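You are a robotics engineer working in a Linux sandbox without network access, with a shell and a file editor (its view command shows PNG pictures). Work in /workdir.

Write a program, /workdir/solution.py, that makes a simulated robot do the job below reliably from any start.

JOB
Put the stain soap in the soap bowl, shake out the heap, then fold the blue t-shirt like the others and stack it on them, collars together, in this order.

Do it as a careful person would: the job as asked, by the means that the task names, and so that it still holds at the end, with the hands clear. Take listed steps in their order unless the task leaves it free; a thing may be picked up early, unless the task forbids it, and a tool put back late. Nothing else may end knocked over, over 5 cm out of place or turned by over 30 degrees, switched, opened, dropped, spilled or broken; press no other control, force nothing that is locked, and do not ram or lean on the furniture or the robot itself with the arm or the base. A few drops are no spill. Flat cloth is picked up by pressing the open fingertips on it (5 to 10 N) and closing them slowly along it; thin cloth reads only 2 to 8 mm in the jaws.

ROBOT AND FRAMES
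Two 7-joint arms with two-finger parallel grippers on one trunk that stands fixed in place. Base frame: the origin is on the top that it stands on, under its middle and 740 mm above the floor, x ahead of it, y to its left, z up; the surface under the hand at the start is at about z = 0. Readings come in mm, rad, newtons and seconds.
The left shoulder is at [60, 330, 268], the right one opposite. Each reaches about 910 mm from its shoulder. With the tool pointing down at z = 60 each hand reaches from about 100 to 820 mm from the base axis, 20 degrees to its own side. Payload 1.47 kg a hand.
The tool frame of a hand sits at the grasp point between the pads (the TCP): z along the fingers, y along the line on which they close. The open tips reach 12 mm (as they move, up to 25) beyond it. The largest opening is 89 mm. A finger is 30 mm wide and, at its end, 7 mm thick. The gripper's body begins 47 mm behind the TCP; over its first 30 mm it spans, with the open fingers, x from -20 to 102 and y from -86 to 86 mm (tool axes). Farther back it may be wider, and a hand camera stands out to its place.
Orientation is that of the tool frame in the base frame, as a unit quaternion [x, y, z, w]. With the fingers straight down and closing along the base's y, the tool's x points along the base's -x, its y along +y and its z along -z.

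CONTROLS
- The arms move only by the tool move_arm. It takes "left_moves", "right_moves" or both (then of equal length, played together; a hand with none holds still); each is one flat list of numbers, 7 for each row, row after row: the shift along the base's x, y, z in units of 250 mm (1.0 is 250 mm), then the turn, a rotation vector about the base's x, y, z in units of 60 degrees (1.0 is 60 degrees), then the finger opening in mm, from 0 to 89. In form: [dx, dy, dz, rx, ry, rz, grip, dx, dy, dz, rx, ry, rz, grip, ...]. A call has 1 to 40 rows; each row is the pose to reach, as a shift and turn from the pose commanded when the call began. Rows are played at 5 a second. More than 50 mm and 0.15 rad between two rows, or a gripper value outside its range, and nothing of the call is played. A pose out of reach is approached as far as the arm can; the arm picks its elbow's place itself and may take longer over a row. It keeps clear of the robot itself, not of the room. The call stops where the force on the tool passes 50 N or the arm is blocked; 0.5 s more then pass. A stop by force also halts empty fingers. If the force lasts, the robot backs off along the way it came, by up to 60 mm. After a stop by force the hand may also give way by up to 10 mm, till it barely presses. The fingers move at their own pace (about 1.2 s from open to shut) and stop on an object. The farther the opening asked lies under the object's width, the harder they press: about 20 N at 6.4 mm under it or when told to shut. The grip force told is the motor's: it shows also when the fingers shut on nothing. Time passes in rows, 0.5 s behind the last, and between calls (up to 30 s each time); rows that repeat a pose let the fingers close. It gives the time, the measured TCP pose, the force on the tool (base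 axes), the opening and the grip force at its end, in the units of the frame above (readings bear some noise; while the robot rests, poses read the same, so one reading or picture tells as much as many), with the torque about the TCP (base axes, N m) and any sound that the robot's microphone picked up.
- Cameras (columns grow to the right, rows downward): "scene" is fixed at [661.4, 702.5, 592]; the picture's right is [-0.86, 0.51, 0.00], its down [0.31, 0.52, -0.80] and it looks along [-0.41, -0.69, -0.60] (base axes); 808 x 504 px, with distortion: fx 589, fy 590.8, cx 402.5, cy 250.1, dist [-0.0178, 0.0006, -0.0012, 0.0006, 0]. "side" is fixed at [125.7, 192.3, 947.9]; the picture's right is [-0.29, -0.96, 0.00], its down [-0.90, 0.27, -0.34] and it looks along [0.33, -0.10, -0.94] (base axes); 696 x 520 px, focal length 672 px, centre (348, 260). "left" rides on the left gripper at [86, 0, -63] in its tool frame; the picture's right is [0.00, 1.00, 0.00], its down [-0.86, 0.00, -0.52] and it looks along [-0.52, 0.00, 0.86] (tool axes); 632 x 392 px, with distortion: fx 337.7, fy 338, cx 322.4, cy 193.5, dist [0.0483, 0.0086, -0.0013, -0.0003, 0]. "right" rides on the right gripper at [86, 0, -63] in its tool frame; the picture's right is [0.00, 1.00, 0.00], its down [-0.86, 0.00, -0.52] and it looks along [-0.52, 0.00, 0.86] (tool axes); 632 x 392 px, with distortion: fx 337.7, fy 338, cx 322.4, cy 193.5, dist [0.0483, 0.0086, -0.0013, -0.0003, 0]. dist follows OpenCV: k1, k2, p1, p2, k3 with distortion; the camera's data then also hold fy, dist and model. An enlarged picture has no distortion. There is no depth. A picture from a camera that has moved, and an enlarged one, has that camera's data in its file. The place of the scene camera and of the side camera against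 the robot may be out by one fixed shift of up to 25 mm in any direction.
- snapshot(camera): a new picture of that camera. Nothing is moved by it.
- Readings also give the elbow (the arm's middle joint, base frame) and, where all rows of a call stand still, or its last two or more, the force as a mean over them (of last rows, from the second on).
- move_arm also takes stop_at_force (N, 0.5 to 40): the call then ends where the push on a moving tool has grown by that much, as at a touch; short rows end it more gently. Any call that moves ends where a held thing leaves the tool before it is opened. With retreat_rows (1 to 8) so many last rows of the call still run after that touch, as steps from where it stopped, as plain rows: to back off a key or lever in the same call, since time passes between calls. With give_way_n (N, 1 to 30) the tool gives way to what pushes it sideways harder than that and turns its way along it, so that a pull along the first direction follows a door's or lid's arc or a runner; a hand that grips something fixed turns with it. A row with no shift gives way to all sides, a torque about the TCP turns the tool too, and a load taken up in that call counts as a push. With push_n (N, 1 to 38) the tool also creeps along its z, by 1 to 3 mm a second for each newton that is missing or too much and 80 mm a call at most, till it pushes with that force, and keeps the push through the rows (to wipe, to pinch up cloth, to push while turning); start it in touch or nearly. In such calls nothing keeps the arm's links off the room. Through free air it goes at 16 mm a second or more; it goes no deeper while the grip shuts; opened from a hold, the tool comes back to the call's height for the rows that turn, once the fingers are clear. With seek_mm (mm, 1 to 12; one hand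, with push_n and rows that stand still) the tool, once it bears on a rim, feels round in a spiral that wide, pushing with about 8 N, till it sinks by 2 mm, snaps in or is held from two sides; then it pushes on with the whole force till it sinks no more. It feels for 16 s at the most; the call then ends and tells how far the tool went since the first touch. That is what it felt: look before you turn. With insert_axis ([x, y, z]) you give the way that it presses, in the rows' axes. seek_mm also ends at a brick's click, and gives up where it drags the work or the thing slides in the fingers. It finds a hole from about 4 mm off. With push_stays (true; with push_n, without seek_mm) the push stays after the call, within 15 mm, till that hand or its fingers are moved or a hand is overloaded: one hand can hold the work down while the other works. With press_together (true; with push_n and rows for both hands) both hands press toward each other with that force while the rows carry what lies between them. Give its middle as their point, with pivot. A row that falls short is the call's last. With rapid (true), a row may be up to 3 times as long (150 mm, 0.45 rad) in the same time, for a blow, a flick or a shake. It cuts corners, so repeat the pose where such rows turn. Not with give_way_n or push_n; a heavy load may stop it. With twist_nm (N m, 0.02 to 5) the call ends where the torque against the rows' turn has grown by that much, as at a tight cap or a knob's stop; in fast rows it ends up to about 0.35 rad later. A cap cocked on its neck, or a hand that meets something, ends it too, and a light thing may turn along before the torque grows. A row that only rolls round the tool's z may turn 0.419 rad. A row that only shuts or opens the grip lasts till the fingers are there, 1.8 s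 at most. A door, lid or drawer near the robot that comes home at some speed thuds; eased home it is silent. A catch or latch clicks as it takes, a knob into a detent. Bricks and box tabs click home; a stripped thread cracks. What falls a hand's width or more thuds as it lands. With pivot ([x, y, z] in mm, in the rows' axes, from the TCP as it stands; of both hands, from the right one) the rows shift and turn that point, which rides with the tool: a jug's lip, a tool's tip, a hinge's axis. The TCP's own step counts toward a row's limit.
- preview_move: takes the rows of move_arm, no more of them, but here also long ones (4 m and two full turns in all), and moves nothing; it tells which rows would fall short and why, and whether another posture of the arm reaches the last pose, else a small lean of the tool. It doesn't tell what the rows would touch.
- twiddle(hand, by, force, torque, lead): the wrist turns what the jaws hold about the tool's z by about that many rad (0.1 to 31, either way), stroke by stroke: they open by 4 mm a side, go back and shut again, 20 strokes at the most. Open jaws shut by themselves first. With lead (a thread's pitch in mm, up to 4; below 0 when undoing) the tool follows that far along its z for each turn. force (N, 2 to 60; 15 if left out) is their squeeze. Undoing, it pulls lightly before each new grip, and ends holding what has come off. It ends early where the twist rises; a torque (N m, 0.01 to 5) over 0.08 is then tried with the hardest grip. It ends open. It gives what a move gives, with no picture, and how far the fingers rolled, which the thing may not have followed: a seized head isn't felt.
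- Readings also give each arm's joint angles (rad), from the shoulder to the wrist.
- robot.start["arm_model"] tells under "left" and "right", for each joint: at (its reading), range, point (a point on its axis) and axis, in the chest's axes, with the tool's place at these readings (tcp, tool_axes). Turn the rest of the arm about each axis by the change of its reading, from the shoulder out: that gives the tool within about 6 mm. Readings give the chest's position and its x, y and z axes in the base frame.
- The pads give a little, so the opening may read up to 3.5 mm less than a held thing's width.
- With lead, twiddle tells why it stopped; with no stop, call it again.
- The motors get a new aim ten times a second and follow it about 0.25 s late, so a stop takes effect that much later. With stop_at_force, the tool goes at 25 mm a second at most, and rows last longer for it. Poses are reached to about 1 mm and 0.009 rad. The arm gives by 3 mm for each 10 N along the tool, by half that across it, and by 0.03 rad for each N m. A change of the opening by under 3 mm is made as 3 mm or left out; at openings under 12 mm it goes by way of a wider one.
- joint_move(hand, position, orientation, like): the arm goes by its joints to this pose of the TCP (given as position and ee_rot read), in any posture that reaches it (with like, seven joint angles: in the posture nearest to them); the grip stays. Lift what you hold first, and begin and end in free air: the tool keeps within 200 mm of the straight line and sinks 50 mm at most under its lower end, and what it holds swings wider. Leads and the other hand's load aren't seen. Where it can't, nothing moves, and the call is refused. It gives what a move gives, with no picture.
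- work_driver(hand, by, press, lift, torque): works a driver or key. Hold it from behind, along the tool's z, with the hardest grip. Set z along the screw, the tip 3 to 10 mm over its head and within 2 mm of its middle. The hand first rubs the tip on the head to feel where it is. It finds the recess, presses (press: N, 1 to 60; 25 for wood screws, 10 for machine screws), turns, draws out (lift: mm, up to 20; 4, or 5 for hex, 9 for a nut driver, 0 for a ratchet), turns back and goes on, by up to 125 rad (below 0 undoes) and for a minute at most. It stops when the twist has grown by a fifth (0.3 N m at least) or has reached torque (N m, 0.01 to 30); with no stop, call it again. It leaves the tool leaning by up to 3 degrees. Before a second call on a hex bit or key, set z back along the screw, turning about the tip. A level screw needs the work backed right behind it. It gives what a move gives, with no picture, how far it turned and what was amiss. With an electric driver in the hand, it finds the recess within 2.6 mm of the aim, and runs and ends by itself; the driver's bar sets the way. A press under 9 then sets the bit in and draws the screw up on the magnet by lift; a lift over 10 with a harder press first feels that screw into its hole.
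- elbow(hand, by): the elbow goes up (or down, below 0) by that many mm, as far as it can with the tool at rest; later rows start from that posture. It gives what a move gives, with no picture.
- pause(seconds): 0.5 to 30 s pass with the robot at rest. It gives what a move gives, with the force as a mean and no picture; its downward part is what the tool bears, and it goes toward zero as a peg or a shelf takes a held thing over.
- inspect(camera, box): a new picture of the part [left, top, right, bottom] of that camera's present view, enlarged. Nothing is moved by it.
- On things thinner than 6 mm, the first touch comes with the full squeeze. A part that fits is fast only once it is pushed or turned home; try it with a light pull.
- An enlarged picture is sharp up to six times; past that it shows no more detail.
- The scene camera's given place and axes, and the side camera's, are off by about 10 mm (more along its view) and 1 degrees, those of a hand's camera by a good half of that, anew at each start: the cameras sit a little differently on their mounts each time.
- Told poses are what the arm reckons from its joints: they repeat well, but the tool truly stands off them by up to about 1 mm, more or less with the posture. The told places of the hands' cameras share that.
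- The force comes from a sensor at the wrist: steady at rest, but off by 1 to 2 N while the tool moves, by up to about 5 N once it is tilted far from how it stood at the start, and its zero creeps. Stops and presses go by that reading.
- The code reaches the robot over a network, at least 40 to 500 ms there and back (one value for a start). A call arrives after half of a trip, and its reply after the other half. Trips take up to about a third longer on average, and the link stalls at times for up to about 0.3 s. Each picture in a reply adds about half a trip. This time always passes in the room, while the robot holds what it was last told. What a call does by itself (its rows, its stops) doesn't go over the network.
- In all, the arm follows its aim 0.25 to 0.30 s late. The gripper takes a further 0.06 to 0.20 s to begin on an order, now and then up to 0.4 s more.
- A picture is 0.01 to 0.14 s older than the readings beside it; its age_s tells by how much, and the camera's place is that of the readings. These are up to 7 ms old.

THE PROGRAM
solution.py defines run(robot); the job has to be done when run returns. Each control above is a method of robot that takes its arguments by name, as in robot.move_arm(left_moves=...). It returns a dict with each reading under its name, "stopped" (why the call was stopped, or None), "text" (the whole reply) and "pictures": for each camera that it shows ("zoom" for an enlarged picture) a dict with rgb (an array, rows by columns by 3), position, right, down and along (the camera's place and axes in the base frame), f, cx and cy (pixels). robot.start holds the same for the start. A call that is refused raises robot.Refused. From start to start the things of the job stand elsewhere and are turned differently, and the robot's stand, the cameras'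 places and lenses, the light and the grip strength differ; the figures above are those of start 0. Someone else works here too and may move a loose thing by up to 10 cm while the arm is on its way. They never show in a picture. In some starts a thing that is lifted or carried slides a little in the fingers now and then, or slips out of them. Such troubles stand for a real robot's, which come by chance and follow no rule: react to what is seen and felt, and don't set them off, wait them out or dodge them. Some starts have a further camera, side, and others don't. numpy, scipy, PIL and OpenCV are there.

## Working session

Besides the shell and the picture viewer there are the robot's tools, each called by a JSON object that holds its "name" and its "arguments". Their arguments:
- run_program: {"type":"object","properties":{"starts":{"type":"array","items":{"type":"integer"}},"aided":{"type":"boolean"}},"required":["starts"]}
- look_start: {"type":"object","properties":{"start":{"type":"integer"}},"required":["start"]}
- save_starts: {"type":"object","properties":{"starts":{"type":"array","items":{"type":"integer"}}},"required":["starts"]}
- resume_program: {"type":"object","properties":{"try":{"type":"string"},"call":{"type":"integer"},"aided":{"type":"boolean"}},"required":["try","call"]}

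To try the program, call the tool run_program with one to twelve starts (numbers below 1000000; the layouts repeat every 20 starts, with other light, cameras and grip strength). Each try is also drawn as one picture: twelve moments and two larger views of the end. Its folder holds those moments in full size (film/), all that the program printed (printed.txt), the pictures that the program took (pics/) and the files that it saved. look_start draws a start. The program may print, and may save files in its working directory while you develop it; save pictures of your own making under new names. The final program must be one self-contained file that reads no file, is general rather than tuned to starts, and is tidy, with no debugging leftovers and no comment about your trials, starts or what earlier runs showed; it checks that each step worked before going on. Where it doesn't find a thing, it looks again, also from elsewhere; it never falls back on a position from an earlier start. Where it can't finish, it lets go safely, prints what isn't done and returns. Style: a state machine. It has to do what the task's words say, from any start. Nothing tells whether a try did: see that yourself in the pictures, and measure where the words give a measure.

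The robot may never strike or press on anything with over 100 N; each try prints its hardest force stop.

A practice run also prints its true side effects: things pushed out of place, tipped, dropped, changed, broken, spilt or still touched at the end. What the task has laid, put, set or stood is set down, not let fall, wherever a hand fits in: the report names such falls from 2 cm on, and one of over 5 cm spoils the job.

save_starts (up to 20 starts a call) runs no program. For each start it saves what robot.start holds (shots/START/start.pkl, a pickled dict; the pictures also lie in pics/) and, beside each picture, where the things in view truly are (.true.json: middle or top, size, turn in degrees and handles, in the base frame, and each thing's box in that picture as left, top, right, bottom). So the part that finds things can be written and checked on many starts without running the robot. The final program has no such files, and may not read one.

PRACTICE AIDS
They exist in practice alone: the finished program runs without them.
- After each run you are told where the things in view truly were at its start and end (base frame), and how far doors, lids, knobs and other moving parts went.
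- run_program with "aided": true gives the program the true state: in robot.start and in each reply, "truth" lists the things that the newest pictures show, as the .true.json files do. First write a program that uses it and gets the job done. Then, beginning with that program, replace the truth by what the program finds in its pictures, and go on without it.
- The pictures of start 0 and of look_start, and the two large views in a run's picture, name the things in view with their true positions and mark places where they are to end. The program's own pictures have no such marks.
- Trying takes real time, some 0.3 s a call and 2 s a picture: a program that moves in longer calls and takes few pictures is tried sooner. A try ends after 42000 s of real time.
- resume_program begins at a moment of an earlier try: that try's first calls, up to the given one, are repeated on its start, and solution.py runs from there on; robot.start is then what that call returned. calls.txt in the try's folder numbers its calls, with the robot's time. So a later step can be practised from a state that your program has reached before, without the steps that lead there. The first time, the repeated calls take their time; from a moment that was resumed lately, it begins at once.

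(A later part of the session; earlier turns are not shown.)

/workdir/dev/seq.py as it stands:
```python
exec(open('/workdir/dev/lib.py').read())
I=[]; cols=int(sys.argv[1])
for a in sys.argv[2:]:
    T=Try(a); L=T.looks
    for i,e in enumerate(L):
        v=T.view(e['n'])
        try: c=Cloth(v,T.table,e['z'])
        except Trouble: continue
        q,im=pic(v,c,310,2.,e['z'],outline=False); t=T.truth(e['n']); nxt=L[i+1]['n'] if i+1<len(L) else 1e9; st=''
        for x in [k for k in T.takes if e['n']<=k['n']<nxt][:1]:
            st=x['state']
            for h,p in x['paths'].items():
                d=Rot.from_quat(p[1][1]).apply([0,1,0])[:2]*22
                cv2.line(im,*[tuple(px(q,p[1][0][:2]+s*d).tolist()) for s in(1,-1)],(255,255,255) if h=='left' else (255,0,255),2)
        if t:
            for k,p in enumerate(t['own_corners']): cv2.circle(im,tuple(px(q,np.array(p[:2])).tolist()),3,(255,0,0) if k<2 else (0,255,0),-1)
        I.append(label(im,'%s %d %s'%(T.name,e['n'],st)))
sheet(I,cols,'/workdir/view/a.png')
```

```bash
cd /workdir && cat src/a_motion.py
```

```text
import collections
import itertools

import cv2
import numpy as np
from scipy import ndimage
from scipy.optimize import least_squares
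from scipy.spatial.transform import Rotation as Rot

HANDS = ('left', 'right')
OTHER = {'left': 'right', 'right': 'left'}
SIDE = {'left': 1, 'right': -1}
TIP = 24.0                      # the shut fingertips reach this far beyond the TCP
DOWN = Rot.from_quat([1, 0, 0, 0])
SOAP = (70.0, 45.0, 25.0)
BOWL_RADIUS, BOWL_HEIGHT = 63.0, 35.0
PILE_HEIGHT = 41.0
HEM = 345.0                     # the t-shirt is about this wide
TUCKED = 205.0                  # a sleeve that reaches less far from the shirt's middle is tucked under
CLEAR = 38.0                    # a pinch keeps this far from the bowl and the pile


class Trouble(Exception):
    """A step went wrong in a way that calls for letting go and looking again."""


def unit(degrees):
    return np.array([np.cos(np.radians(degrees)), np.sin(np.radians(degrees))])


def heading(v):
    return float(np.degrees(np.arctan2(v[1], v[0])))


def wrap(angle, period=360.0):
    return (angle + period / 2) % period - period / 2


def norm(v):
    return np.linalg.norm(v, axis=-1)


def at(xy, z):
    return np.array([xy[0], xy[1], z], float)


def tool(camera, lean=0.0, toward=None):
    """Fingers down with the hand camera on the side `camera`, then leaning to the heading `toward`."""
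    axis = at(unit((camera if toward is None else toward) - 90), 0)
    return Rot.from_rotvec(np.radians(lean) * axis) * Rot.from_euler('z', camera, degrees=True) * DOWN


def tcp_of(pose):
    return pose[0] - TIP * pose[1].apply([0, 0, 1])


def between(a, b, share):
    turn = (b[1] * a[1].inv()).as_rotvec()
    return a[0] + share * (b[0] - a[0]), Rot.from_rotvec(share * turn) * a[1]


class Arm:
    """Kinematics of one arm, for many postures at once."""

    def __init__(self, model, chest):
        self.zero = np.array(model['at'])
        self.limits = np.array(model['range'])
        self.points = np.array(model['point']) + chest
        self.axes = np.array(model['axis']) / norm(np.array(model['axis']))[:, None]
        self.tcp = np.array(model['tcp']) + chest
        self.frame = Rot.from_matrix(np.array(model['tool_axes']).T).as_matrix()
        self.skew = [np.cross(np.eye(3), a) for a in self.axes]
        self.base = self.points[0, :2]

    def forward(self, q):
        turn, shift = np.tile(np.eye(3), (len(q), 1, 1)), np.zeros((len(q), 3))
        points, axes = [], []
        for i, k in enumerate(self.skew):
            points.append(turn @ self.points[i] + shift)
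            axes.append(turn @ self.axes[i])
            a = (q[:, i] - self.zero[i])[:, None, None]
            turn = turn @ (np.eye(3) + np.sin(a) * k + (1 - np.cos(a)) * (k @ k))
            shift = points[-1] - turn @ self.points[i]
        return turn @ self.tcp + shift, turn @ self.frame, np.stack(points, 1), np.stack(axes, 1)

    def inverse(self, q, tcp, frame, steps, freedom=(1, 1, .4, 1, 1, 1, 1)):
        """Damped least squares from q; gives the postures and what is left of the error."""
        weight = np.array(freedom)
        for step in range(steps + 1):
            t, m, points, axes = self.forward(q)
            error = np.c_[(tcp - t) / 300, Rot.from_matrix(frame @ m.transpose(0, 2, 1)).as_rotvec()]
            if step == steps:
                return q, norm(error)
            jac = np.concatenate([np.cross(axes, t[:, None] - points) / 300, axes], 2) * weight[:, None] ** .5
            gain = np.linalg.solve(jac.transpose(0, 2, 1) @ jac + 5e-4 * np.eye(6), error[..., None])
            dq = (jac @ gain)[..., 0] * weight ** .5
            q = np.clip(q + dq / np.maximum(1, abs(dq).max(1, keepdims=True) / .4), *self.limits.T)

    def posture(self, tcp, frame):
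        """The elbow-up posture for each pose."""
        out = tcp[:, :2] - self.base
        bearing = np.arctan2(out[:, 1], out[:, 0])
        spin = np.arctan2(frame[:, 1, 0], frame[:, 0, 0]) - bearing
        q = np.tile([0, 0, 0, 1.9, 0, 1.2, 0], (len(tcp), 1))
        axes = self.forward(q[:1])[3][0]
        q[:, 0] = bearing * np.sign(axes[0, 2])
        q[:, 6] = wrap(spin, 2 * np.pi) * np.sign(axes[6, 2])
        return self.inverse(q, tcp, frame, 12, (1, 1, .02, 1, 1, 1, 1))

    def balls(self, q):
        """The arm as balls (x, y, z, radius): column, upper arm, forearm, wrist, gripper and camera."""
        t, m, p, _ = self.forward(q)
        y, z = m[:, :, 1], m[:, :, 2]
        camera = t + m @ [86, 0, -70]
        rods = [(p[:, 0] - [0, 0, 230], p[:, 0], 95, 4), (p[:, 0], p[:, 2], 60, 5), (p[:, 3], p[:, 4], 55, 6),
                (p[:, 4] + 20 * z, t - 180 * z, 50, 2), (t - 150 * z, t - 85 * z, 44, 2),
                (t - 55 * z - 42 * y, t - 55 * z + 42 * y, 26, 3), (camera, camera, 24, 1), (t - 15 * z, t, 20, 2)]
        return np.stack([np.c_[a + k * (b - a), np.full(len(q), r)]
                         for a, b, r, n in rods for k in np.linspace(0, 1, n)], 1)

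    def follow(self, paths, counts):
        """Tracks paths of fingertip poses; gives for each its first posture, its strain and its balls."""
        tips = np.array([[p[0] for p in path] for path in paths])
        turns = [Rot.concatenate([path[k][1] for path in paths]) for k in range(len(paths[0]))]
        frame = turns[0].as_matrix()
        q, miss = self.posture(tips[:, 0] - TIP * frame[:, :, 2], frame)
        postures, jump = [q], np.zeros(len(paths))
        for k, count in enumerate(counts):
            turn = (turns[k + 1] * turns[k].inv()).as_rotvec()
            for share in np.arange(1, count + 1) / count:
                frame = (Rot.from_rotvec(share * turn) * turns[k]).as_matrix()
                tip = tips[:, k] + share * (tips[:, k + 1] - tips[:, k])
                q, error = self.inverse(q, tip - TIP * frame[:, :, 2], frame, 4)
                miss, jump = np.maximum(miss, error), np.maximum(jump, abs(q - postures[-1]).max(1))
                postures.append(q)
        q = np.stack(postures, 1)
        balls = self.balls(q.reshape(-1, 7)).reshape(*q.shape[:2], -1, 4)
        over = lambda x: np.maximum(x, 0).reshape(len(paths), -1).max(1)
        room = np.minimum(q - self.limits[:, 0], self.limits[:, 1] - q)
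        hand, links = balls[:, :, 15:], balls[:, :, 9:17]
        strain = (2000 * over(miss - .004) + 30 * over(jump - .6) + 100 * over(.12 - room) + 30 * over(1.0 - q[..., 3])
                  + 20 * over(.45 - abs(q[..., 5])) + 5 * over(abs(q[..., 6]) - 2.4)
                  + over(90 + links[..., 3] - links[..., 2]) / 5 + over(38 - hand[:, :, :-2, 2])
                  + over(85 + hand[..., 3] - norm(hand[..., :2] - self.base) - np.maximum(hand[..., 2] - 330, 0)) / 2
                  + over(85 + balls[:, :, 9:, 3] - norm(balls[:, :, 9:, :2])) / 2)
        return q[:, 0], strain, balls


def gap(a, b):
    """Least distance between two arms' balls that move in step."""
    return (norm(a[..., :, None, :3] - b[..., None, :, :3]) - a[..., :, None, 3] - b[..., None, :, 3]).min()


class Option:
    """One way for a hand to do a step: a path of fingertip poses, its cost and the choices behind it."""

    def __init__(self, path, cost=0.0, **choices):
        self.path, self.cost, self.posture = path, cost, None
        self.__dict__.update(choices)


class Plan:
    """The options chosen for the working hands, and where an idle hand waits."""

    def __init__(self, options, idle, cost, choice=None):
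        self.options, self.idle, self.cost, self.choice = options, idle, cost, choice
        self.hands = list(options)

    def part(self, first, last=None):
        return {hand: option.path[first:last] for hand, option in self.options.items()}


def cheapest(plans):
    return min(plans, key=lambda plan: plan.cost, default=Plan({}, {}, np.inf))


class Rig:
    """The two arms, moved by fingertip poses."""

    def __init__(self, robot):
        self.robot, self.last = robot, robot.start
        chest = np.array(robot.start['chest position'])
        self.arms = {h: Arm(robot.start['arm_model'][h], chest) for h in HANDS}
        self.pose = {h: self.measured(h) for h in HANDS}
        self.grip = {h: min(89.0, round(self.opening(h))) for h in HANDS}
        self.obstacles = []                         # each is a function for the distance from its outline, and its height

    def measured(self, hand):
        turn = Rot.from_quat(self.last[hand + '_ee_rot'])
        return np.array(self.last[hand + '_position']) + TIP * turn.apply([0, 0, 1]), turn

    def opening(self, hand):
        return self.last[hand + '_opening']

    def force(self, hand):
        return np.array(self.last[hand + '_force'])

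    def joints(self, hand):
        return np.array(self.last[hand + '_joint angles'])

    @staticmethod
    def rest_pose(hand, aside=False):
        if aside:
            return np.array([250.0, 540.0 * SIDE[hand], 400.0]), tool(45 * SIDE[hand], 10)
        return np.array([330.0, 390.0 * SIDE[hand], 380.0]), tool(10 * SIDE[hand], 10)

    def choose(self, options):
        """The cheapest Plan whose options are in reach and keep the arms clear of each other."""
        paths = [o.path for group in options.values() for o in group]
        tips = np.array([[p[0] for p in path] for path in paths])
        turns = [Rot.concatenate([path[k][1] for path in paths]) for k in range(tips.shape[1])]
        counts = [int(max(norm(tips[:, k + 1] - tips[:, k]).max() / 90,
                          (turns[k + 1] * turns[k].inv()).magnitude().max() / .35)) + 1 for k in range(len(turns) - 1)]
        ranked = []
        for hand in HANDS:
            group = options.get(hand) or [Option([self.rest_pose(hand, aside)], float(aside)) for aside in (False, True)]
            postures, strain, balls = self.arms[hand].follow([o.path for o in group], counts if hand in options else [])
            total, low = strain + [o.cost for o in group], balls[:, :, 17:]
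            for outside, height in self.obstacles:
                room = np.hypot(np.maximum(outside(low[..., :2]), 0), np.maximum(low[..., 2] - height, 0)) - low[..., 3]
                total += 4 * np.maximum(CLEAR - 24 - room.min((1, 2)), 0)
            ranked.append([(total[i], group[i], postures[i], balls[i].astype(np.float32)) for i in np.argsort(total)[:14]])
        best, best_cost = None, np.inf
        for left, right in sorted(itertools.product(*ranked), key=lambda pair: pair[0][0] + pair[1][0]):
            cost = left[0] + right[0]
            if cost >= best_cost:
                break
            cost += max(0, (60 if len(options) == 2 else 85) - gap(left[3], right[3])) ** 2 / 70
            if cost < best_cost:
                best, best_cost = dict(zip(HANDS, (left, right))), cost
        for _, option, posture, _ in best.values():
            option.posture = posture
        return Plan({h: best[h][1] for h in options}, {h: best[h][1] for h in HANDS if h not in options}, best_cost, options)

    def assign(self, jobs, options):
        """Deals the jobs out to the hands in the cheapest way; options(hand, job) lists the ways to do one."""
        return cheapest(self.choose({hand: options(hand, job) for hand, job in zip(order, jobs)})
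                        for order in itertools.permutations(HANDS, len(jobs)))

    def refine(self, plan, option, spread):
        """Improves a plan by trying options near its own; option(hand, x) makes one from a vector of numbers."""
        rng = np.random.default_rng(0)
        for scale in np.geomspace(1.3, .4, 12):
            steps = lambda: scale * spread * rng.normal(size=(13, len(spread))) * (rng.random((13, len(spread))) < .4)
            plan = self.choose({h: [o] + [option(h, o.x + step) for step in steps()] for h, o in plan.options.items()})
        return plan

    def rows(self, hand, steps):
        tcp, turn = tcp_of(self.pose[hand]), self.pose[hand][1]
        return [float(v) for pose, grip in steps
                for v in (*(tcp_of(pose) - tcp) / 250, *(pose[1] * turn.inv()).as_rotvec() / (np.pi / 3), grip)]

    def play(self, plan, **how):
        """Plays rows of (pose, opening) for one or both hands; raises Trouble where they fall short."""
        total = len(next(iter(plan.values())))
        size = -(-total // -(-total // 40))
        touching = 'push_n' in how or 'stop_at_force' in how
        for first in range(0, total, size):
            part = {hand: steps[first:first + size] for hand, steps in plan.items()}
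            try:
                self.last = self.robot.move_arm(**{h + '_moves': self.rows(h, s) for h, s in part.items()}, **how)
            except self.robot.Refused as refusal:
                raise Trouble(str(refusal))
            short = False
            for hand, steps in part.items():
                aim, self.grip[hand] = steps[-1]
                now = self.measured(hand)
                off = norm(now[0] - aim[0]) > 14 or (now[1] * aim[1].inv()).magnitude() > .08
                self.pose[hand] = now if off or touching or self.last['stopped'] else aim
                short |= off
            if not touching and (short or self.last['stopped']):
                raise Trouble(self.last['stopped'] or 'a move fell short')

    def move(self, paths, grip=None, step=48.0, hold=0, **how):
        """Moves the hands in step through their fingertip poses, by at most `step` mm a row."""
        turn = min(.44, step * .003) if step > 50 else .145
        now, plan = {h: self.pose[h] for h in paths}, {h: [] for h in paths}
        grips = {h: self.grip[h] if grip is None else grip for h in paths}
        for aims in zip(*paths.values()):
            aims = dict(zip(paths, aims))
            count = 1
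            for hand, aim in aims.items():
                angle = (aim[1] * now[hand][1].inv()).magnitude()
                count = max(count, int((norm(aim[0] - now[hand][0]) + TIP * angle) / step) + 1, int(angle / turn) + 1)
            for hand, aim in aims.items():
                plan[hand] += [(between(now[hand], aim, k / count), grips[hand]) for k in range(1, count + 1)]
            now = aims
        if step > 50:
            how['rapid'] = True
        self.play({h: steps + steps[-1:] * hold for h, steps in plan.items()}, **how)

    def shift(self, hands, by, **how):
        self.move({h: [(self.pose[h][0] + by, self.pose[h][1])] for h in hands}, **how)

    def set_grip(self, hands, opening):
        self.play({h: [(self.pose[h], opening)] for h in hands})

    def posture(self, hand, pose):
        return self.arms[hand].posture(tcp_of(pose)[None], pose[1].as_matrix()[None])[0][0]

    def clearance(self, hand, posture, postures):
        """How far an arm keeps from the other one on its joints' straight way from `postures` to a posture."""
        way = self.arms[hand].balls(np.linspace(postures[hand], posture, 13)[1:])
        return gap(way, self.arms[OTHER[hand]].balls(postures[OTHER[hand]][None]))

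    def jump(self, hand, pose, posture):
        """Goes by the joints to a pose in free air; where that is refused, by rows along the same way if it is clear."""
        if abs(posture - self.joints(hand)).max() < .25 and norm(pose[0] - self.pose[hand][0]) < 5:
            return
        try:
            self.last = self.robot.joint_move(hand=hand, position=tcp_of(pose).tolist(), orientation=pose[1].as_quat().tolist(),
                                              like=[float(v) for v in posture])
        except self.robot.Refused:
            if self.clearance(hand, posture, {h: self.joints(h) for h in HANDS}) < 10:
                raise Trouble('the other arm is in the way')
            tcps, frames, _, _ = self.arms[hand].forward(np.linspace(self.joints(hand), posture, 8)[1:-1])
            tips = tcps + TIP * frames[:, :, 2]
            tips[:, 2] = np.maximum(tips[:, 2], min(pose[0][2], self.pose[hand][0][2]))
            return self.move({hand: list(zip(tips, Rot.from_matrix(frames))) + [pose]})
        self.pose[hand] = pose
        if self.last['stopped'] or norm(self.measured(hand)[0] - pose[0]) > 14:
            self.pose[hand] = self.measured(hand)
            raise Trouble(self.last['stopped'] or 'a move fell short')

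    def travel(self, aims):
        """Takes hands to poses, each with a posture or None, in the order and by the detours that keep the arms apart."""
        def price(route):
            postures, total = {h: self.joints(h) for h in HANDS}, len(route)
            for hand, _, posture in route:
                total += max(0, 70 - self.clearance(hand, posture, postures)) ** 2 / 300
                postures[hand] = posture
            return total

        legs = [(h, pose, self.posture(h, pose) if posture is None else posture) for h, (pose, posture) in aims.items()]
        detours = [(h, pose, self.posture(h, pose)) for h in aims for pose in (self.rest_pose(h), self.rest_pose(h, True))]
        routes = [first + last for count in (0, 1, 2) for first in itertools.permutations(detours, count)
                  for last in itertools.permutations(legs)]
        for leg in min(routes, key=price):
            self.jump(*leg)

    def rest(self, hands=HANDS):
        self.travel({h: (self.rest_pose(h), None) for h in sorted(hands, key=lambda h: -self.pose[h][0][2])})

    def approach(self, plan, opening):
        """Brings the working hands to their first poses, by way of their own sides, and an idle hand to rest."""
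        if len(plan.hands) == 2 or all(self.pose[h][0][2] < 350 for h in HANDS):
            self.rest()
        if any(abs(self.grip[h] - opening) > 2 for h in plan.hands):
            self.set_grip(plan.hands, opening)
        self.travel({h: (o.path[0], o.posture) for h, o in {**plan.idle, **plan.options}.items()})

    def begin(self, plan, opening):
        """Approaches a plan's first poses; takes other options for a hand whose path fails the robot's own preview."""
        first = plan
        for _ in range(8):
            self.approach(plan, opening)
            rows = {h + '_moves': self.rows(h, [(pose, self.grip[h]) for pose in path]) for h, path in plan.part(1).items()}
            try:
                told = self.robot.preview_move(**rows)['text']
            except self.robot.Refused:
                return plan
            short = [hand for hand in plan.hands if hand + ' hand would fall short' in told]
            if not short:
                return plan
            for hand in short:
                plan.options[hand].cost += 100
            plan = self.choose(plan.choice)
            if plan.cost > first.cost + 40:
                break
        self.approach(first, opening)
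        return first
```

```bash
cd /workdir && python dev/heights.py 20 0 12 end && cp view/a.png view/h.png && python dev/seq.py 7 355 341 && for s in 341 342 343 345 347 348 350 355 356 362; do echo $s $(grep -A12 "STATE check_stack" runs/020_start$s/log.txt | grep -o "'top_z': [0-9.]*" | tr '\n' ' ') $(grep "pat cost" runs/020_start$s/log.txt | head -1); done
```

```text
341 'top_z': 88.0 'top_z': 74.0 'top_z': 74.0 'top_z': 74.0 pat cost 4.0 ['right'] [9]
342 'top_z': 83.0 'top_z': 75.0 'top_z': 75.0 'top_z': 75.0 pat cost 32.6 ['left'] [9]
343 'top_z': 87.0 'top_z': 74.0 'top_z': 74.0 'top_z': 74.0 pat cost 4.0 ['right'] [9]
345 'top_z': 83.0 'top_z': 74.0 'top_z': 74.0 'top_z': 74.0 pat cost 4.0 ['right'] [9]
347 'top_z': 82.0 'top_z': 72.0 'top_z': 72.0 'top_z': 72.0 pat cost 4.0 ['right'] [9]
348 'top_z': 84.0 'top_z': 76.0 'top_z': 76.0 'top_z': 76.0 pat cost 25.0 ['right'] [9]
350 'top_z': 86.0 'top_z': 79.0 'top_z': 79.0 'top_z': 79.0 pat cost 25.0 ['right'] [9]
355 'top_z': 86.0 'top_z': 83.0 'top_z': 83.0 'top_z': 83.0 pat cost 4.0 ['right'] [9]
356 'top_z': 83.0 'top_z': 72.0 'top_z': 72.0 'top_z': 72.0 pat cost 25.0 ['right'] [9]
362 'top_z': 91.0 'top_z': 82.0 'top_z': 82.0 'top_z': 82.0 pat cost 11.3 ['left'] [9]
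```

View /workdir/view/h.png

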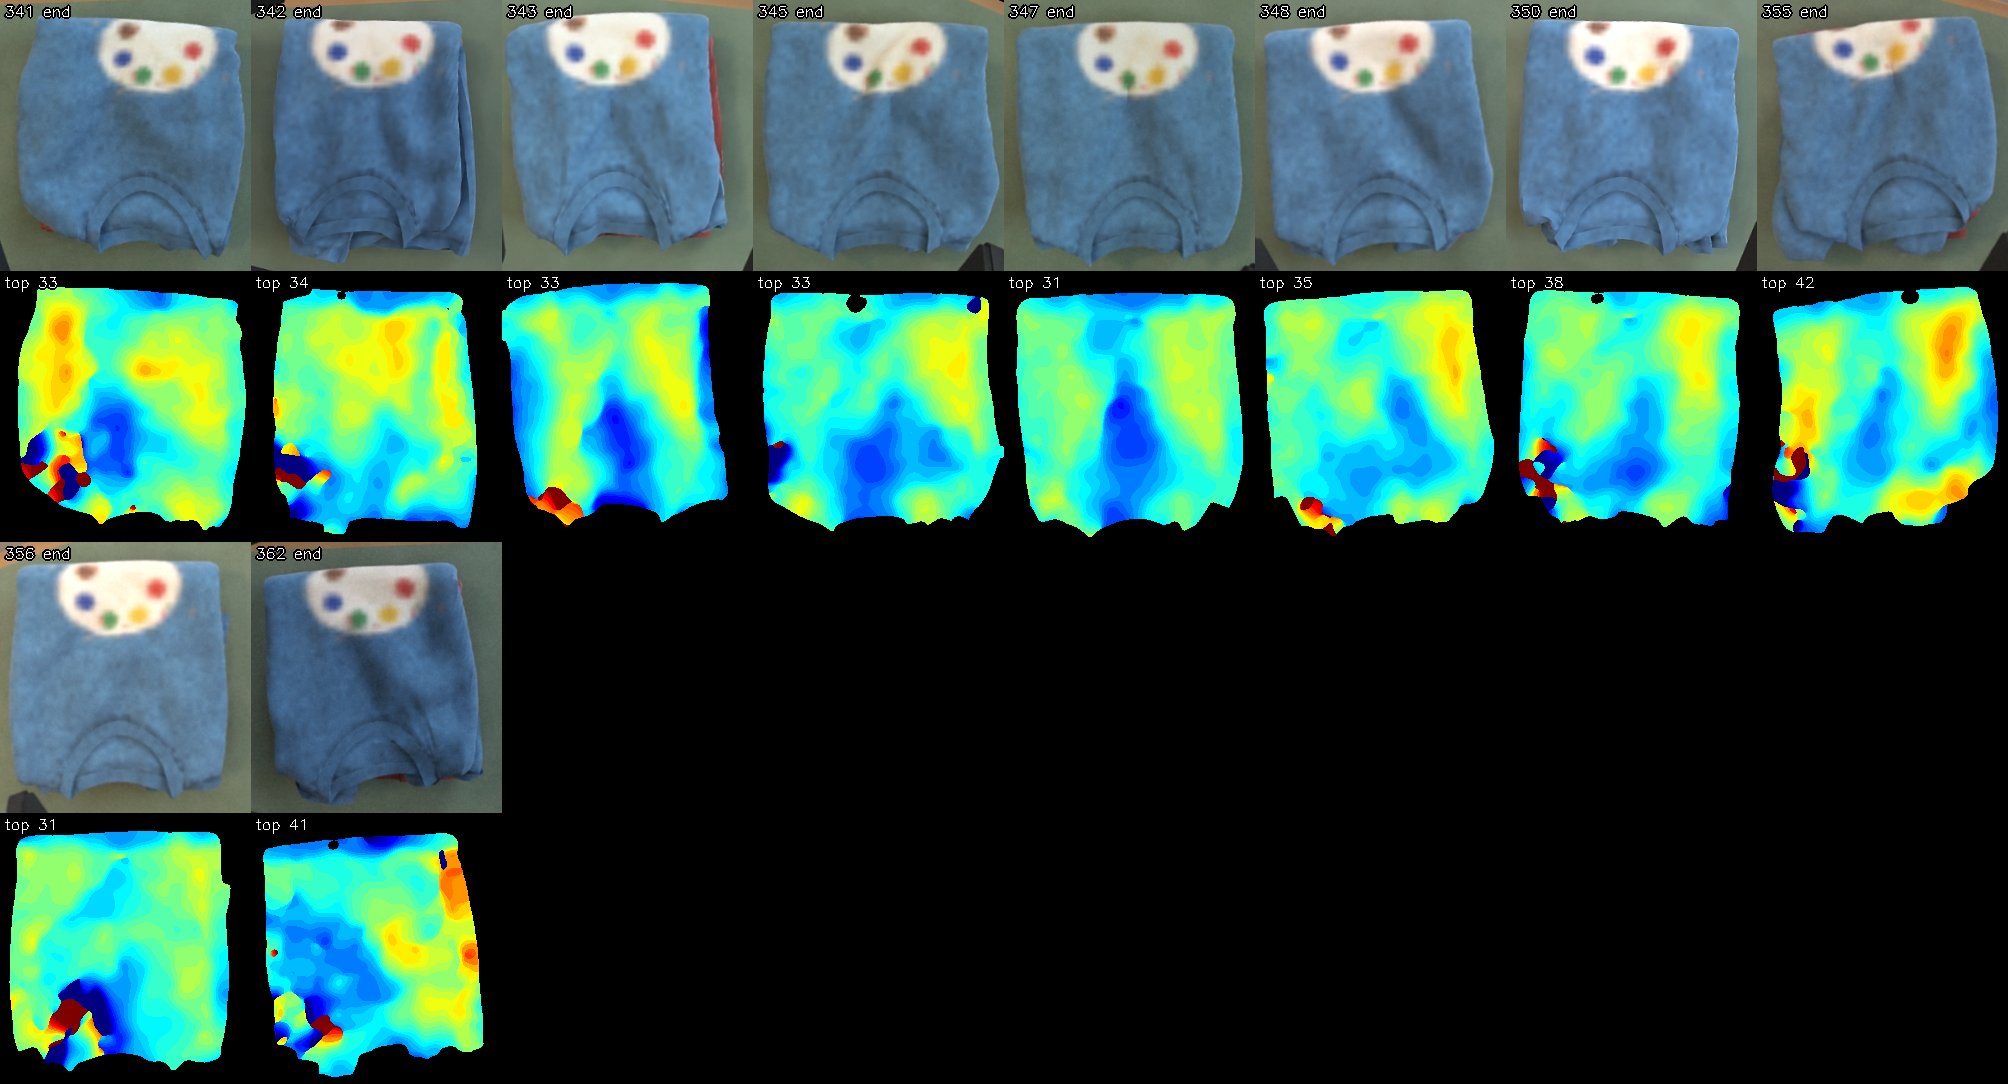

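View /workdir/view/a.png

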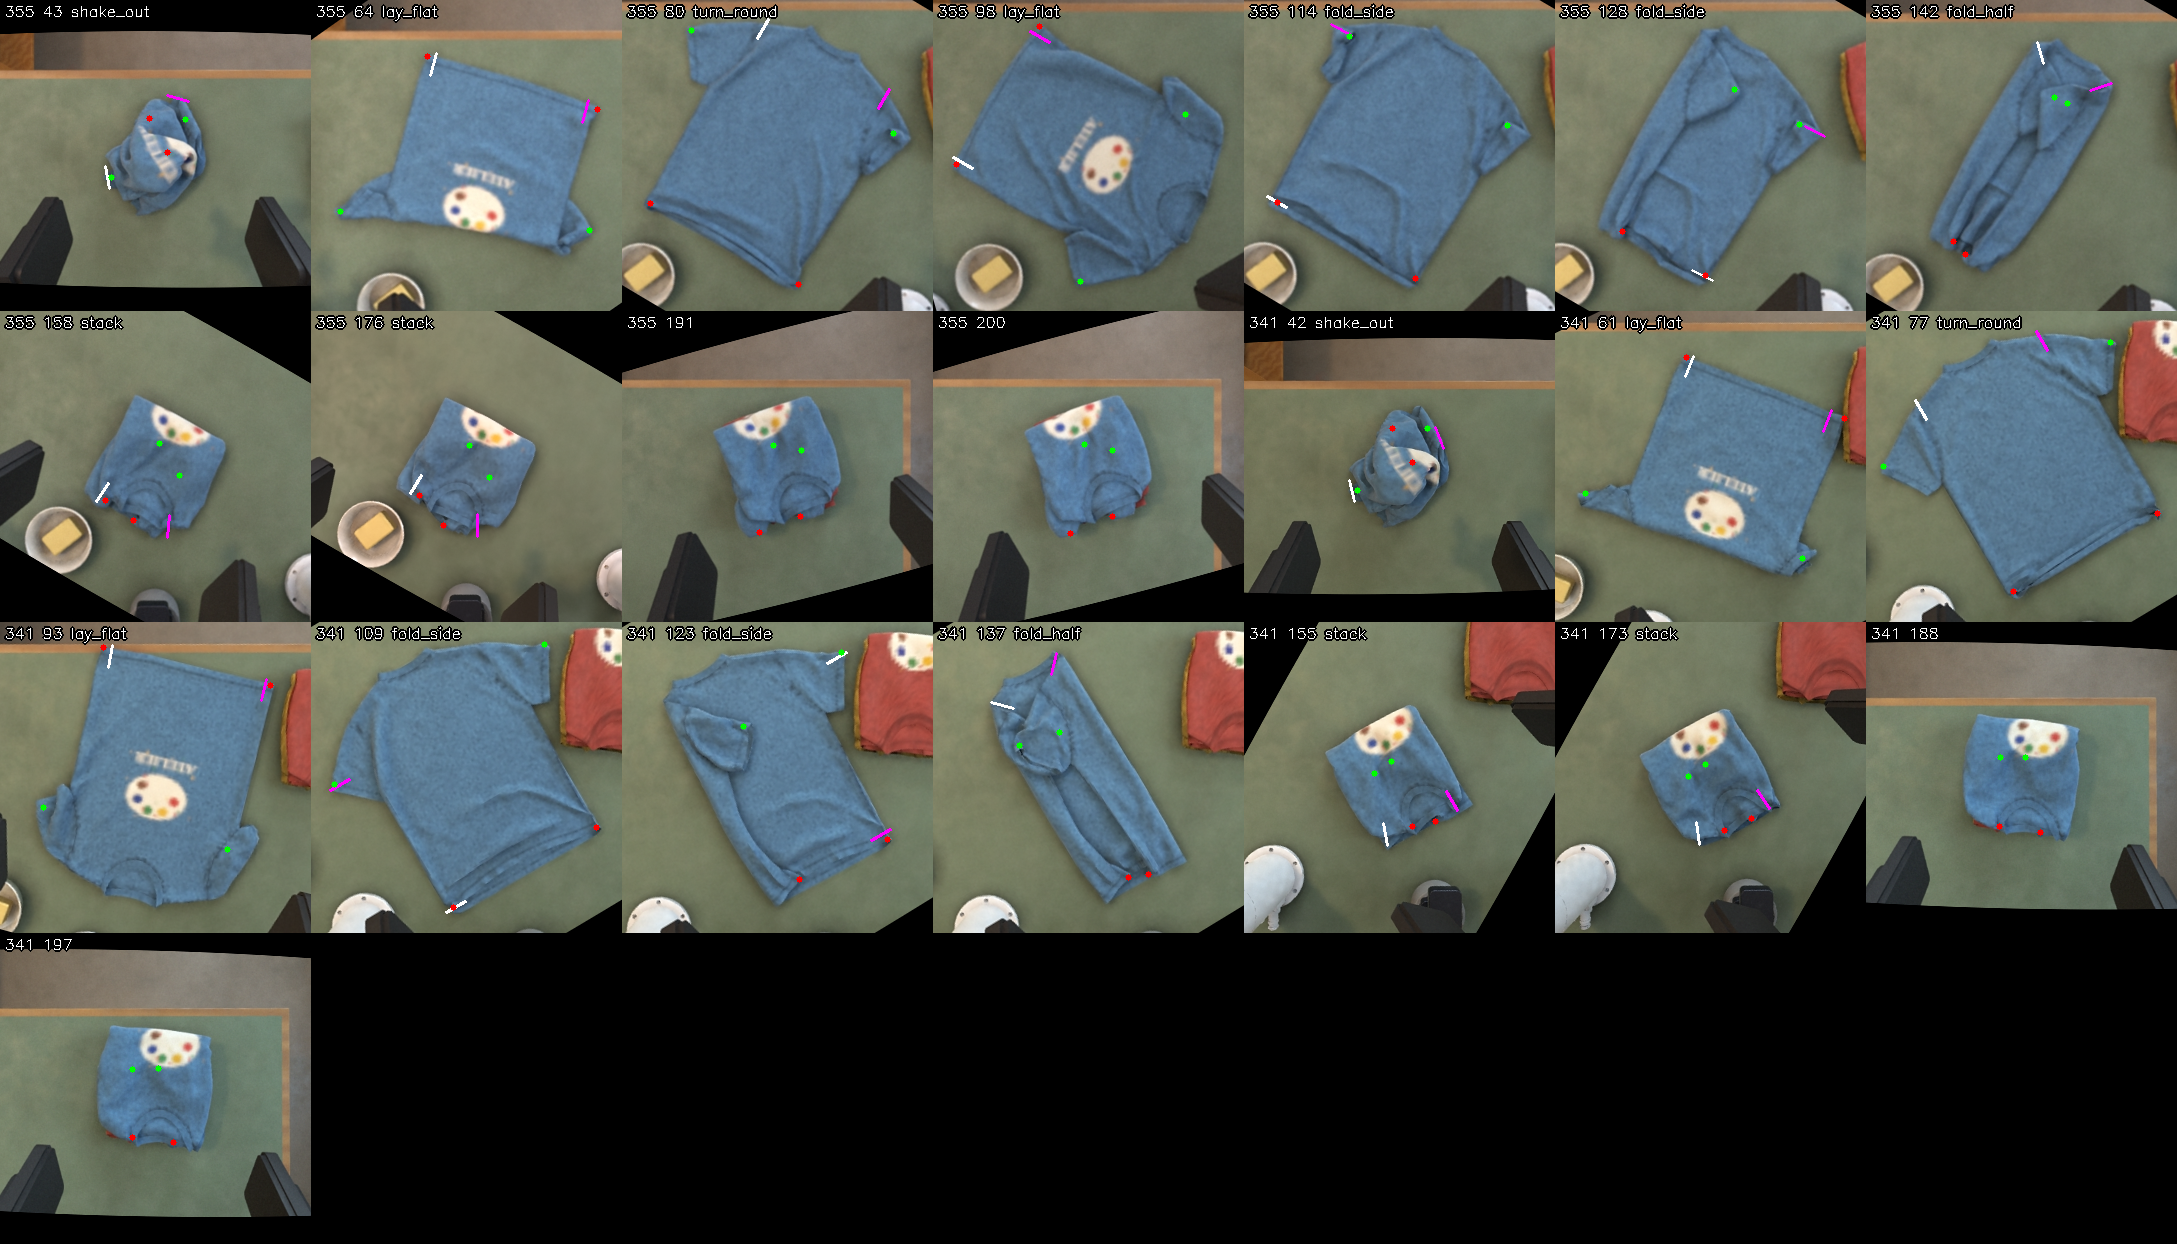

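```bash
cd /workdir && cat dev/flatq.py; python dev/flatq.py 18 19 20 2>&1 | tail -60
```

```text
exec(open('/workdir/dev/lib.py').read())
R_=[]
for T in batch(*map(int,sys.argv[1:])):
    for k,t in enumerate(T.takes):
        if t['state']!='fold_side' or T.takes[k-1]['state']=='fold_side': continue
        l=[l for l in T.looks if l['n']<=t['n']][-1]; v=T.view(l['n']); c=Cloth(v,T.table,4); b=c.body(); L=norm(c.neck(b)-b.centre); fr=Box(b.centre,heading(c.neck(b)-b.centre),L,b.width)
        q=Patch(fr.point(190,0),(175,155),1.5,fr.angle); g=v.onto(q,4,v.tones)[...,0]; w=cv2.GaussianBlur(g,(0,0),2.5)-cv2.GaussianBlur(g,(0,0),12); w=w[3:-3,3:-3]
        M=[m for m in T.E if m['kind']=='measure' and m['n']>t['n']]; nxt=[x['n'] for x in T.takes[k:] if x['state'] in('shake_out','fetch','lay_flat','turn_round')]+[1e9]; M=[m for m in M if m['n']<nxt[0]]
        sl=[abs(fr.local(c.sleeve(fr,s))[1]) for s in (1,-1)]
        q=Patch(fr.point(240,0),(270,280),2.2,fr.angle); im=label(show(q,v.onto(q,4,v.rgb)),'%s %.0f w%.0f'%(T.name,L,1000*w.std()))
        R_.append((L,'%4s len %3.0f skew %4.1f misfit %.1f wrinkle %3.0f sleeves %s | %s'%(T.name,L,wrap(fr.angle-b.angle),b.misfit,1000*w.std(),r0(sl),' '.join('%s %dx%d ex %d'%(m['state'][6:],*m['shape'][3:],m['excess']) for m in M)),im))
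R_.sort(key=lambda r:r[0])
for r in R_: print(r[1])
sheet([r[2] for r in R_][:42],7,'/workdir/view/a.png')
 331 len 473 skew -1.0 misfit 2.0 wrinkle  36 sleeves [223, 272] | sides 462x185 ex -9 packet 227x213 ex -9 stack 224x216 ex 0
 355 len 475 skew  1.5 misfit 1.1 wrinkle  42 sleeves [223, 225] | sides 463x194 ex -11 packet 230x220 ex -7 packet 221x220 ex 0 stack 226x216 ex -2 stack 227x220 ex -2
 352 len 475 skew  1.0 misfit 1.7 wrinkle  28 sleeves [226, 219] | sides 471x197 ex -11 packet 236x216 ex 0 stack 232x221 ex 2 stack 230x223 ex 2
 312 len 476 skew -1.0 misfit 2.6 wrinkle  54 sleeves [212, 265] | sides 468x184 ex -11 packet 234x195 ex -5 stack 230x210 ex -3
 372 len 479 skew  1.0 misfit 1.6 wrinkle  20 sleeves [215, 213] | sides 477x177 ex -11 packet 235x202 ex -4 stack 144x192 ex 71
 362 len 483 skew  0.8 misfit 1.1 wrinkle  21 sleeves [271, 264] | sides 476x182 ex -12 packet 235x201 ex -8 stack 221x210 ex 0 stack 225x211 ex -3
 342 len 484 skew  0.4 misfit 0.7 wrinkle  26 sleeves [217, 205] | sides 480x172 ex -7 packet 240x197 ex -8 stack 234x201 ex -8 stack 236x202 ex -6
 332 len 485 skew  0.3 misfit 0.6 wrinkle  25 sleeves [222, 213] | sides 476x183 ex -12 packet 238x199 ex -9 stack 237x210 ex -8
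 322 len 487 skew  1.2 misfit 1.0 wrinkle  26 sleeves [207, 189] | sides 482x177 ex -11 packet 237x191 ex -3 stack 229x204 ex -4
 302 len 487 skew  0.0 misfit 0.4 wrinkle  27 sleeves [206, 205] | sides 479x183 ex -11 packet 238x193 ex -5 stack 212x204 ex 4
 300 len 488 skew  0.2 misfit 1.0 wrinkle  36 sleeves [214, 220] | sides 481x189 ex -11 packet 239x205 ex -10 stack 234x208 ex -6
 303 len 490 skew -0.2 misfit 1.1 wrinkle  22 sleeves [228, 224] | sides 477x189 ex -11 packet 241x202 ex -12 stack 229x208 ex -1
 324 len 490 skew  0.0 misfit 1.1 wrinkle  43 sleeves [267, 207] | sides 482x191 ex -13 packet 235x210 ex -11 packet 224x212 ex -8 stack 226x221 ex -5
 301 len 490 skew  0.9 misfit 0.7 wrinkle  34 sleeves [268, 265] | sides 482x198 ex -11 packet 233x218 ex -12 stack 218x227 ex -2
 302 len 491 skew  0.2 misfit 0.7 wrinkle  42 sleeves [235, 216] | sides 480x195 ex -12 packet 237x209 ex -8 stack 224x221 ex -4
 350 len 492 skew -0.8 misfit 0.9 wrinkle  38 sleeves [243, 232] | sides 479x191 ex -12 packet 237x209 ex -8 stack 228x218 ex -11 stack 230x218 ex -9
 318 len 492 skew  0.5 misfit 0.7 wrinkle  17 sleeves [264, 233] | sides 482x198 ex -12 packet 235x210 ex -12 stack 234x210 ex -7
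 316 len 492 skew -0.2 misfit 0.8 wrinkle  38 sleeves [267, 259] | sides 480x190 ex -11 packet 236x207 ex -11 stack 230x220 ex -3
 305 len 493 skew  0.1 misfit 0.4 wrinkle  27 sleeves [264, 222] | sides 481x190 ex -13 packet 235x206 ex -12 stack 230x214 ex -4
 321 len 493 skew  0.3 misfit 0.6 wrinkle  31 sleeves [270, 261] | sides 482x188 ex -13 packet 235x201 ex -11 stack 226x218 ex -4
 339 len 493 skew  0.3 misfit 0.8 wrinkle  33 sleeves [219, 267] | sides 485x192 ex -13 packet 236x200 ex -11 packet 228x203 ex -12 stack 230x210 ex -7
 329 len 493 skew  0.3 misfit 0.8 wrinkle  27 sleeves [268, 233] | sides 479x191 ex -12 packet 238x211 ex -10 packet 226x214 ex -10 stack 221x214 ex -5
 326 len 493 skew  0.8 misfit 0.6 wrinkle  32 sleeves [267, 242] | sides 484x191 ex -13 packet 235x203 ex -11 stack 227x214 ex -5
 333 len 493 skew  0.1 misfit 1.1 wrinkle  30 sleeves [265, 253] | sides 479x192 ex -12 packet 231x211 ex -11 stack 229x220 ex -5
 356 len 493 skew -0.9 misfit 0.7 wrinkle  28 sleeves [266, 191] | sides 486x189 ex -13 packet 235x205 ex -6 stack 230x218 ex -5 stack 234x219 ex -7
 345 len 493 skew  0.4 misfit 0.5 wrinkle  31 sleeves [242, 236] | sides 484x209 ex -12 packet 235x227 ex -6 stack 228x229 ex -4 stack 231x229 ex -4
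 307 len 493 skew  0.2 misfit 0.8 wrinkle  26 sleeves [222, 264] | sides 483x199 ex -12 packet 236x216 ex -9 stack 230x224 ex -9
 343 len 494 skew  0.2 misfit 0.8 wrinkle  20 sleeves [255, 234] | sides 477x199 ex -10 packet 238x217 ex -12 stack 229x204 ex -1 stack 230x204 ex -2
 348 len 494 skew  0.1 misfit 0.5 wrinkle  43 sleeves [260, 233] | sides 483x191 ex -12 packet 237x212 ex -10 stack 232x217 ex -5 stack 234x220 ex -7
 347 len 494 skew -0.2 misfit 0.8 wrinkle  41 sleeves [213, 269] | sides 487x197 ex -12 packet 236x213 ex -9 stack 234x220 ex -6 stack 235x222 ex -6
 337 len 494 skew  0.1 misfit 0.8 wrinkle  43 sleeves [265, 237] | sides 484x186 ex -12 packet 233x198 ex -8 stack 230x215 ex 0
 334 len 494 skew -0.0 misfit 0.6 wrinkle  26 sleeves [220, 231] | sides 484x189 ex -13 packet 233x207 ex -11 packet 222x210 ex -6 stack 230x213 ex -7
 315 len 494 skew  0.1 misfit 1.0 wrinkle  26 sleeves [249, 232] | sides 481x200 ex -9 packet 236x214 ex -8 stack 225x207 ex -4
 303 len 494 skew -0.2 misfit 0.9 wrinkle  27 sleeves [264, 235] | sides 482x191 ex -12 packet 240x208 ex -11 stack 215x223 ex 0
 308 len 494 skew -0.0 misfit 0.9 wrinkle  24 sleeves [266, 238] | sides 483x189 ex -12 packet 233x208 ex -11 stack 229x219 ex -3
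 323 len 495 skew  0.4 misfit 0.7 wrinkle  38 sleeves [267, 235] | sides 484x198 ex -13 packet 234x213 ex -12 packet 229x210 ex -11 stack 220x217 ex -4
 310 len 495 skew -0.3 misfit 0.8 wrinkle  30 sleeves [269, 233] | sides 485x197 ex -13 packet 236x214 ex -12 stack 231x222 ex -8
 341 len 495 skew  0.3 misfit 0.4 wrinkle  39 sleeves [249, 267] | sides 480x198 ex -12 packet 234x212 ex -7 packet 231x213 ex -10 stack 225x228 ex -5 stack 228x226 ex -5
 300 len 495 skew  0.1 misfit 0.7 wrinkle  33 sleeves [268, 235] | sides 486x195 ex -12 packet 235x215 ex 0
```

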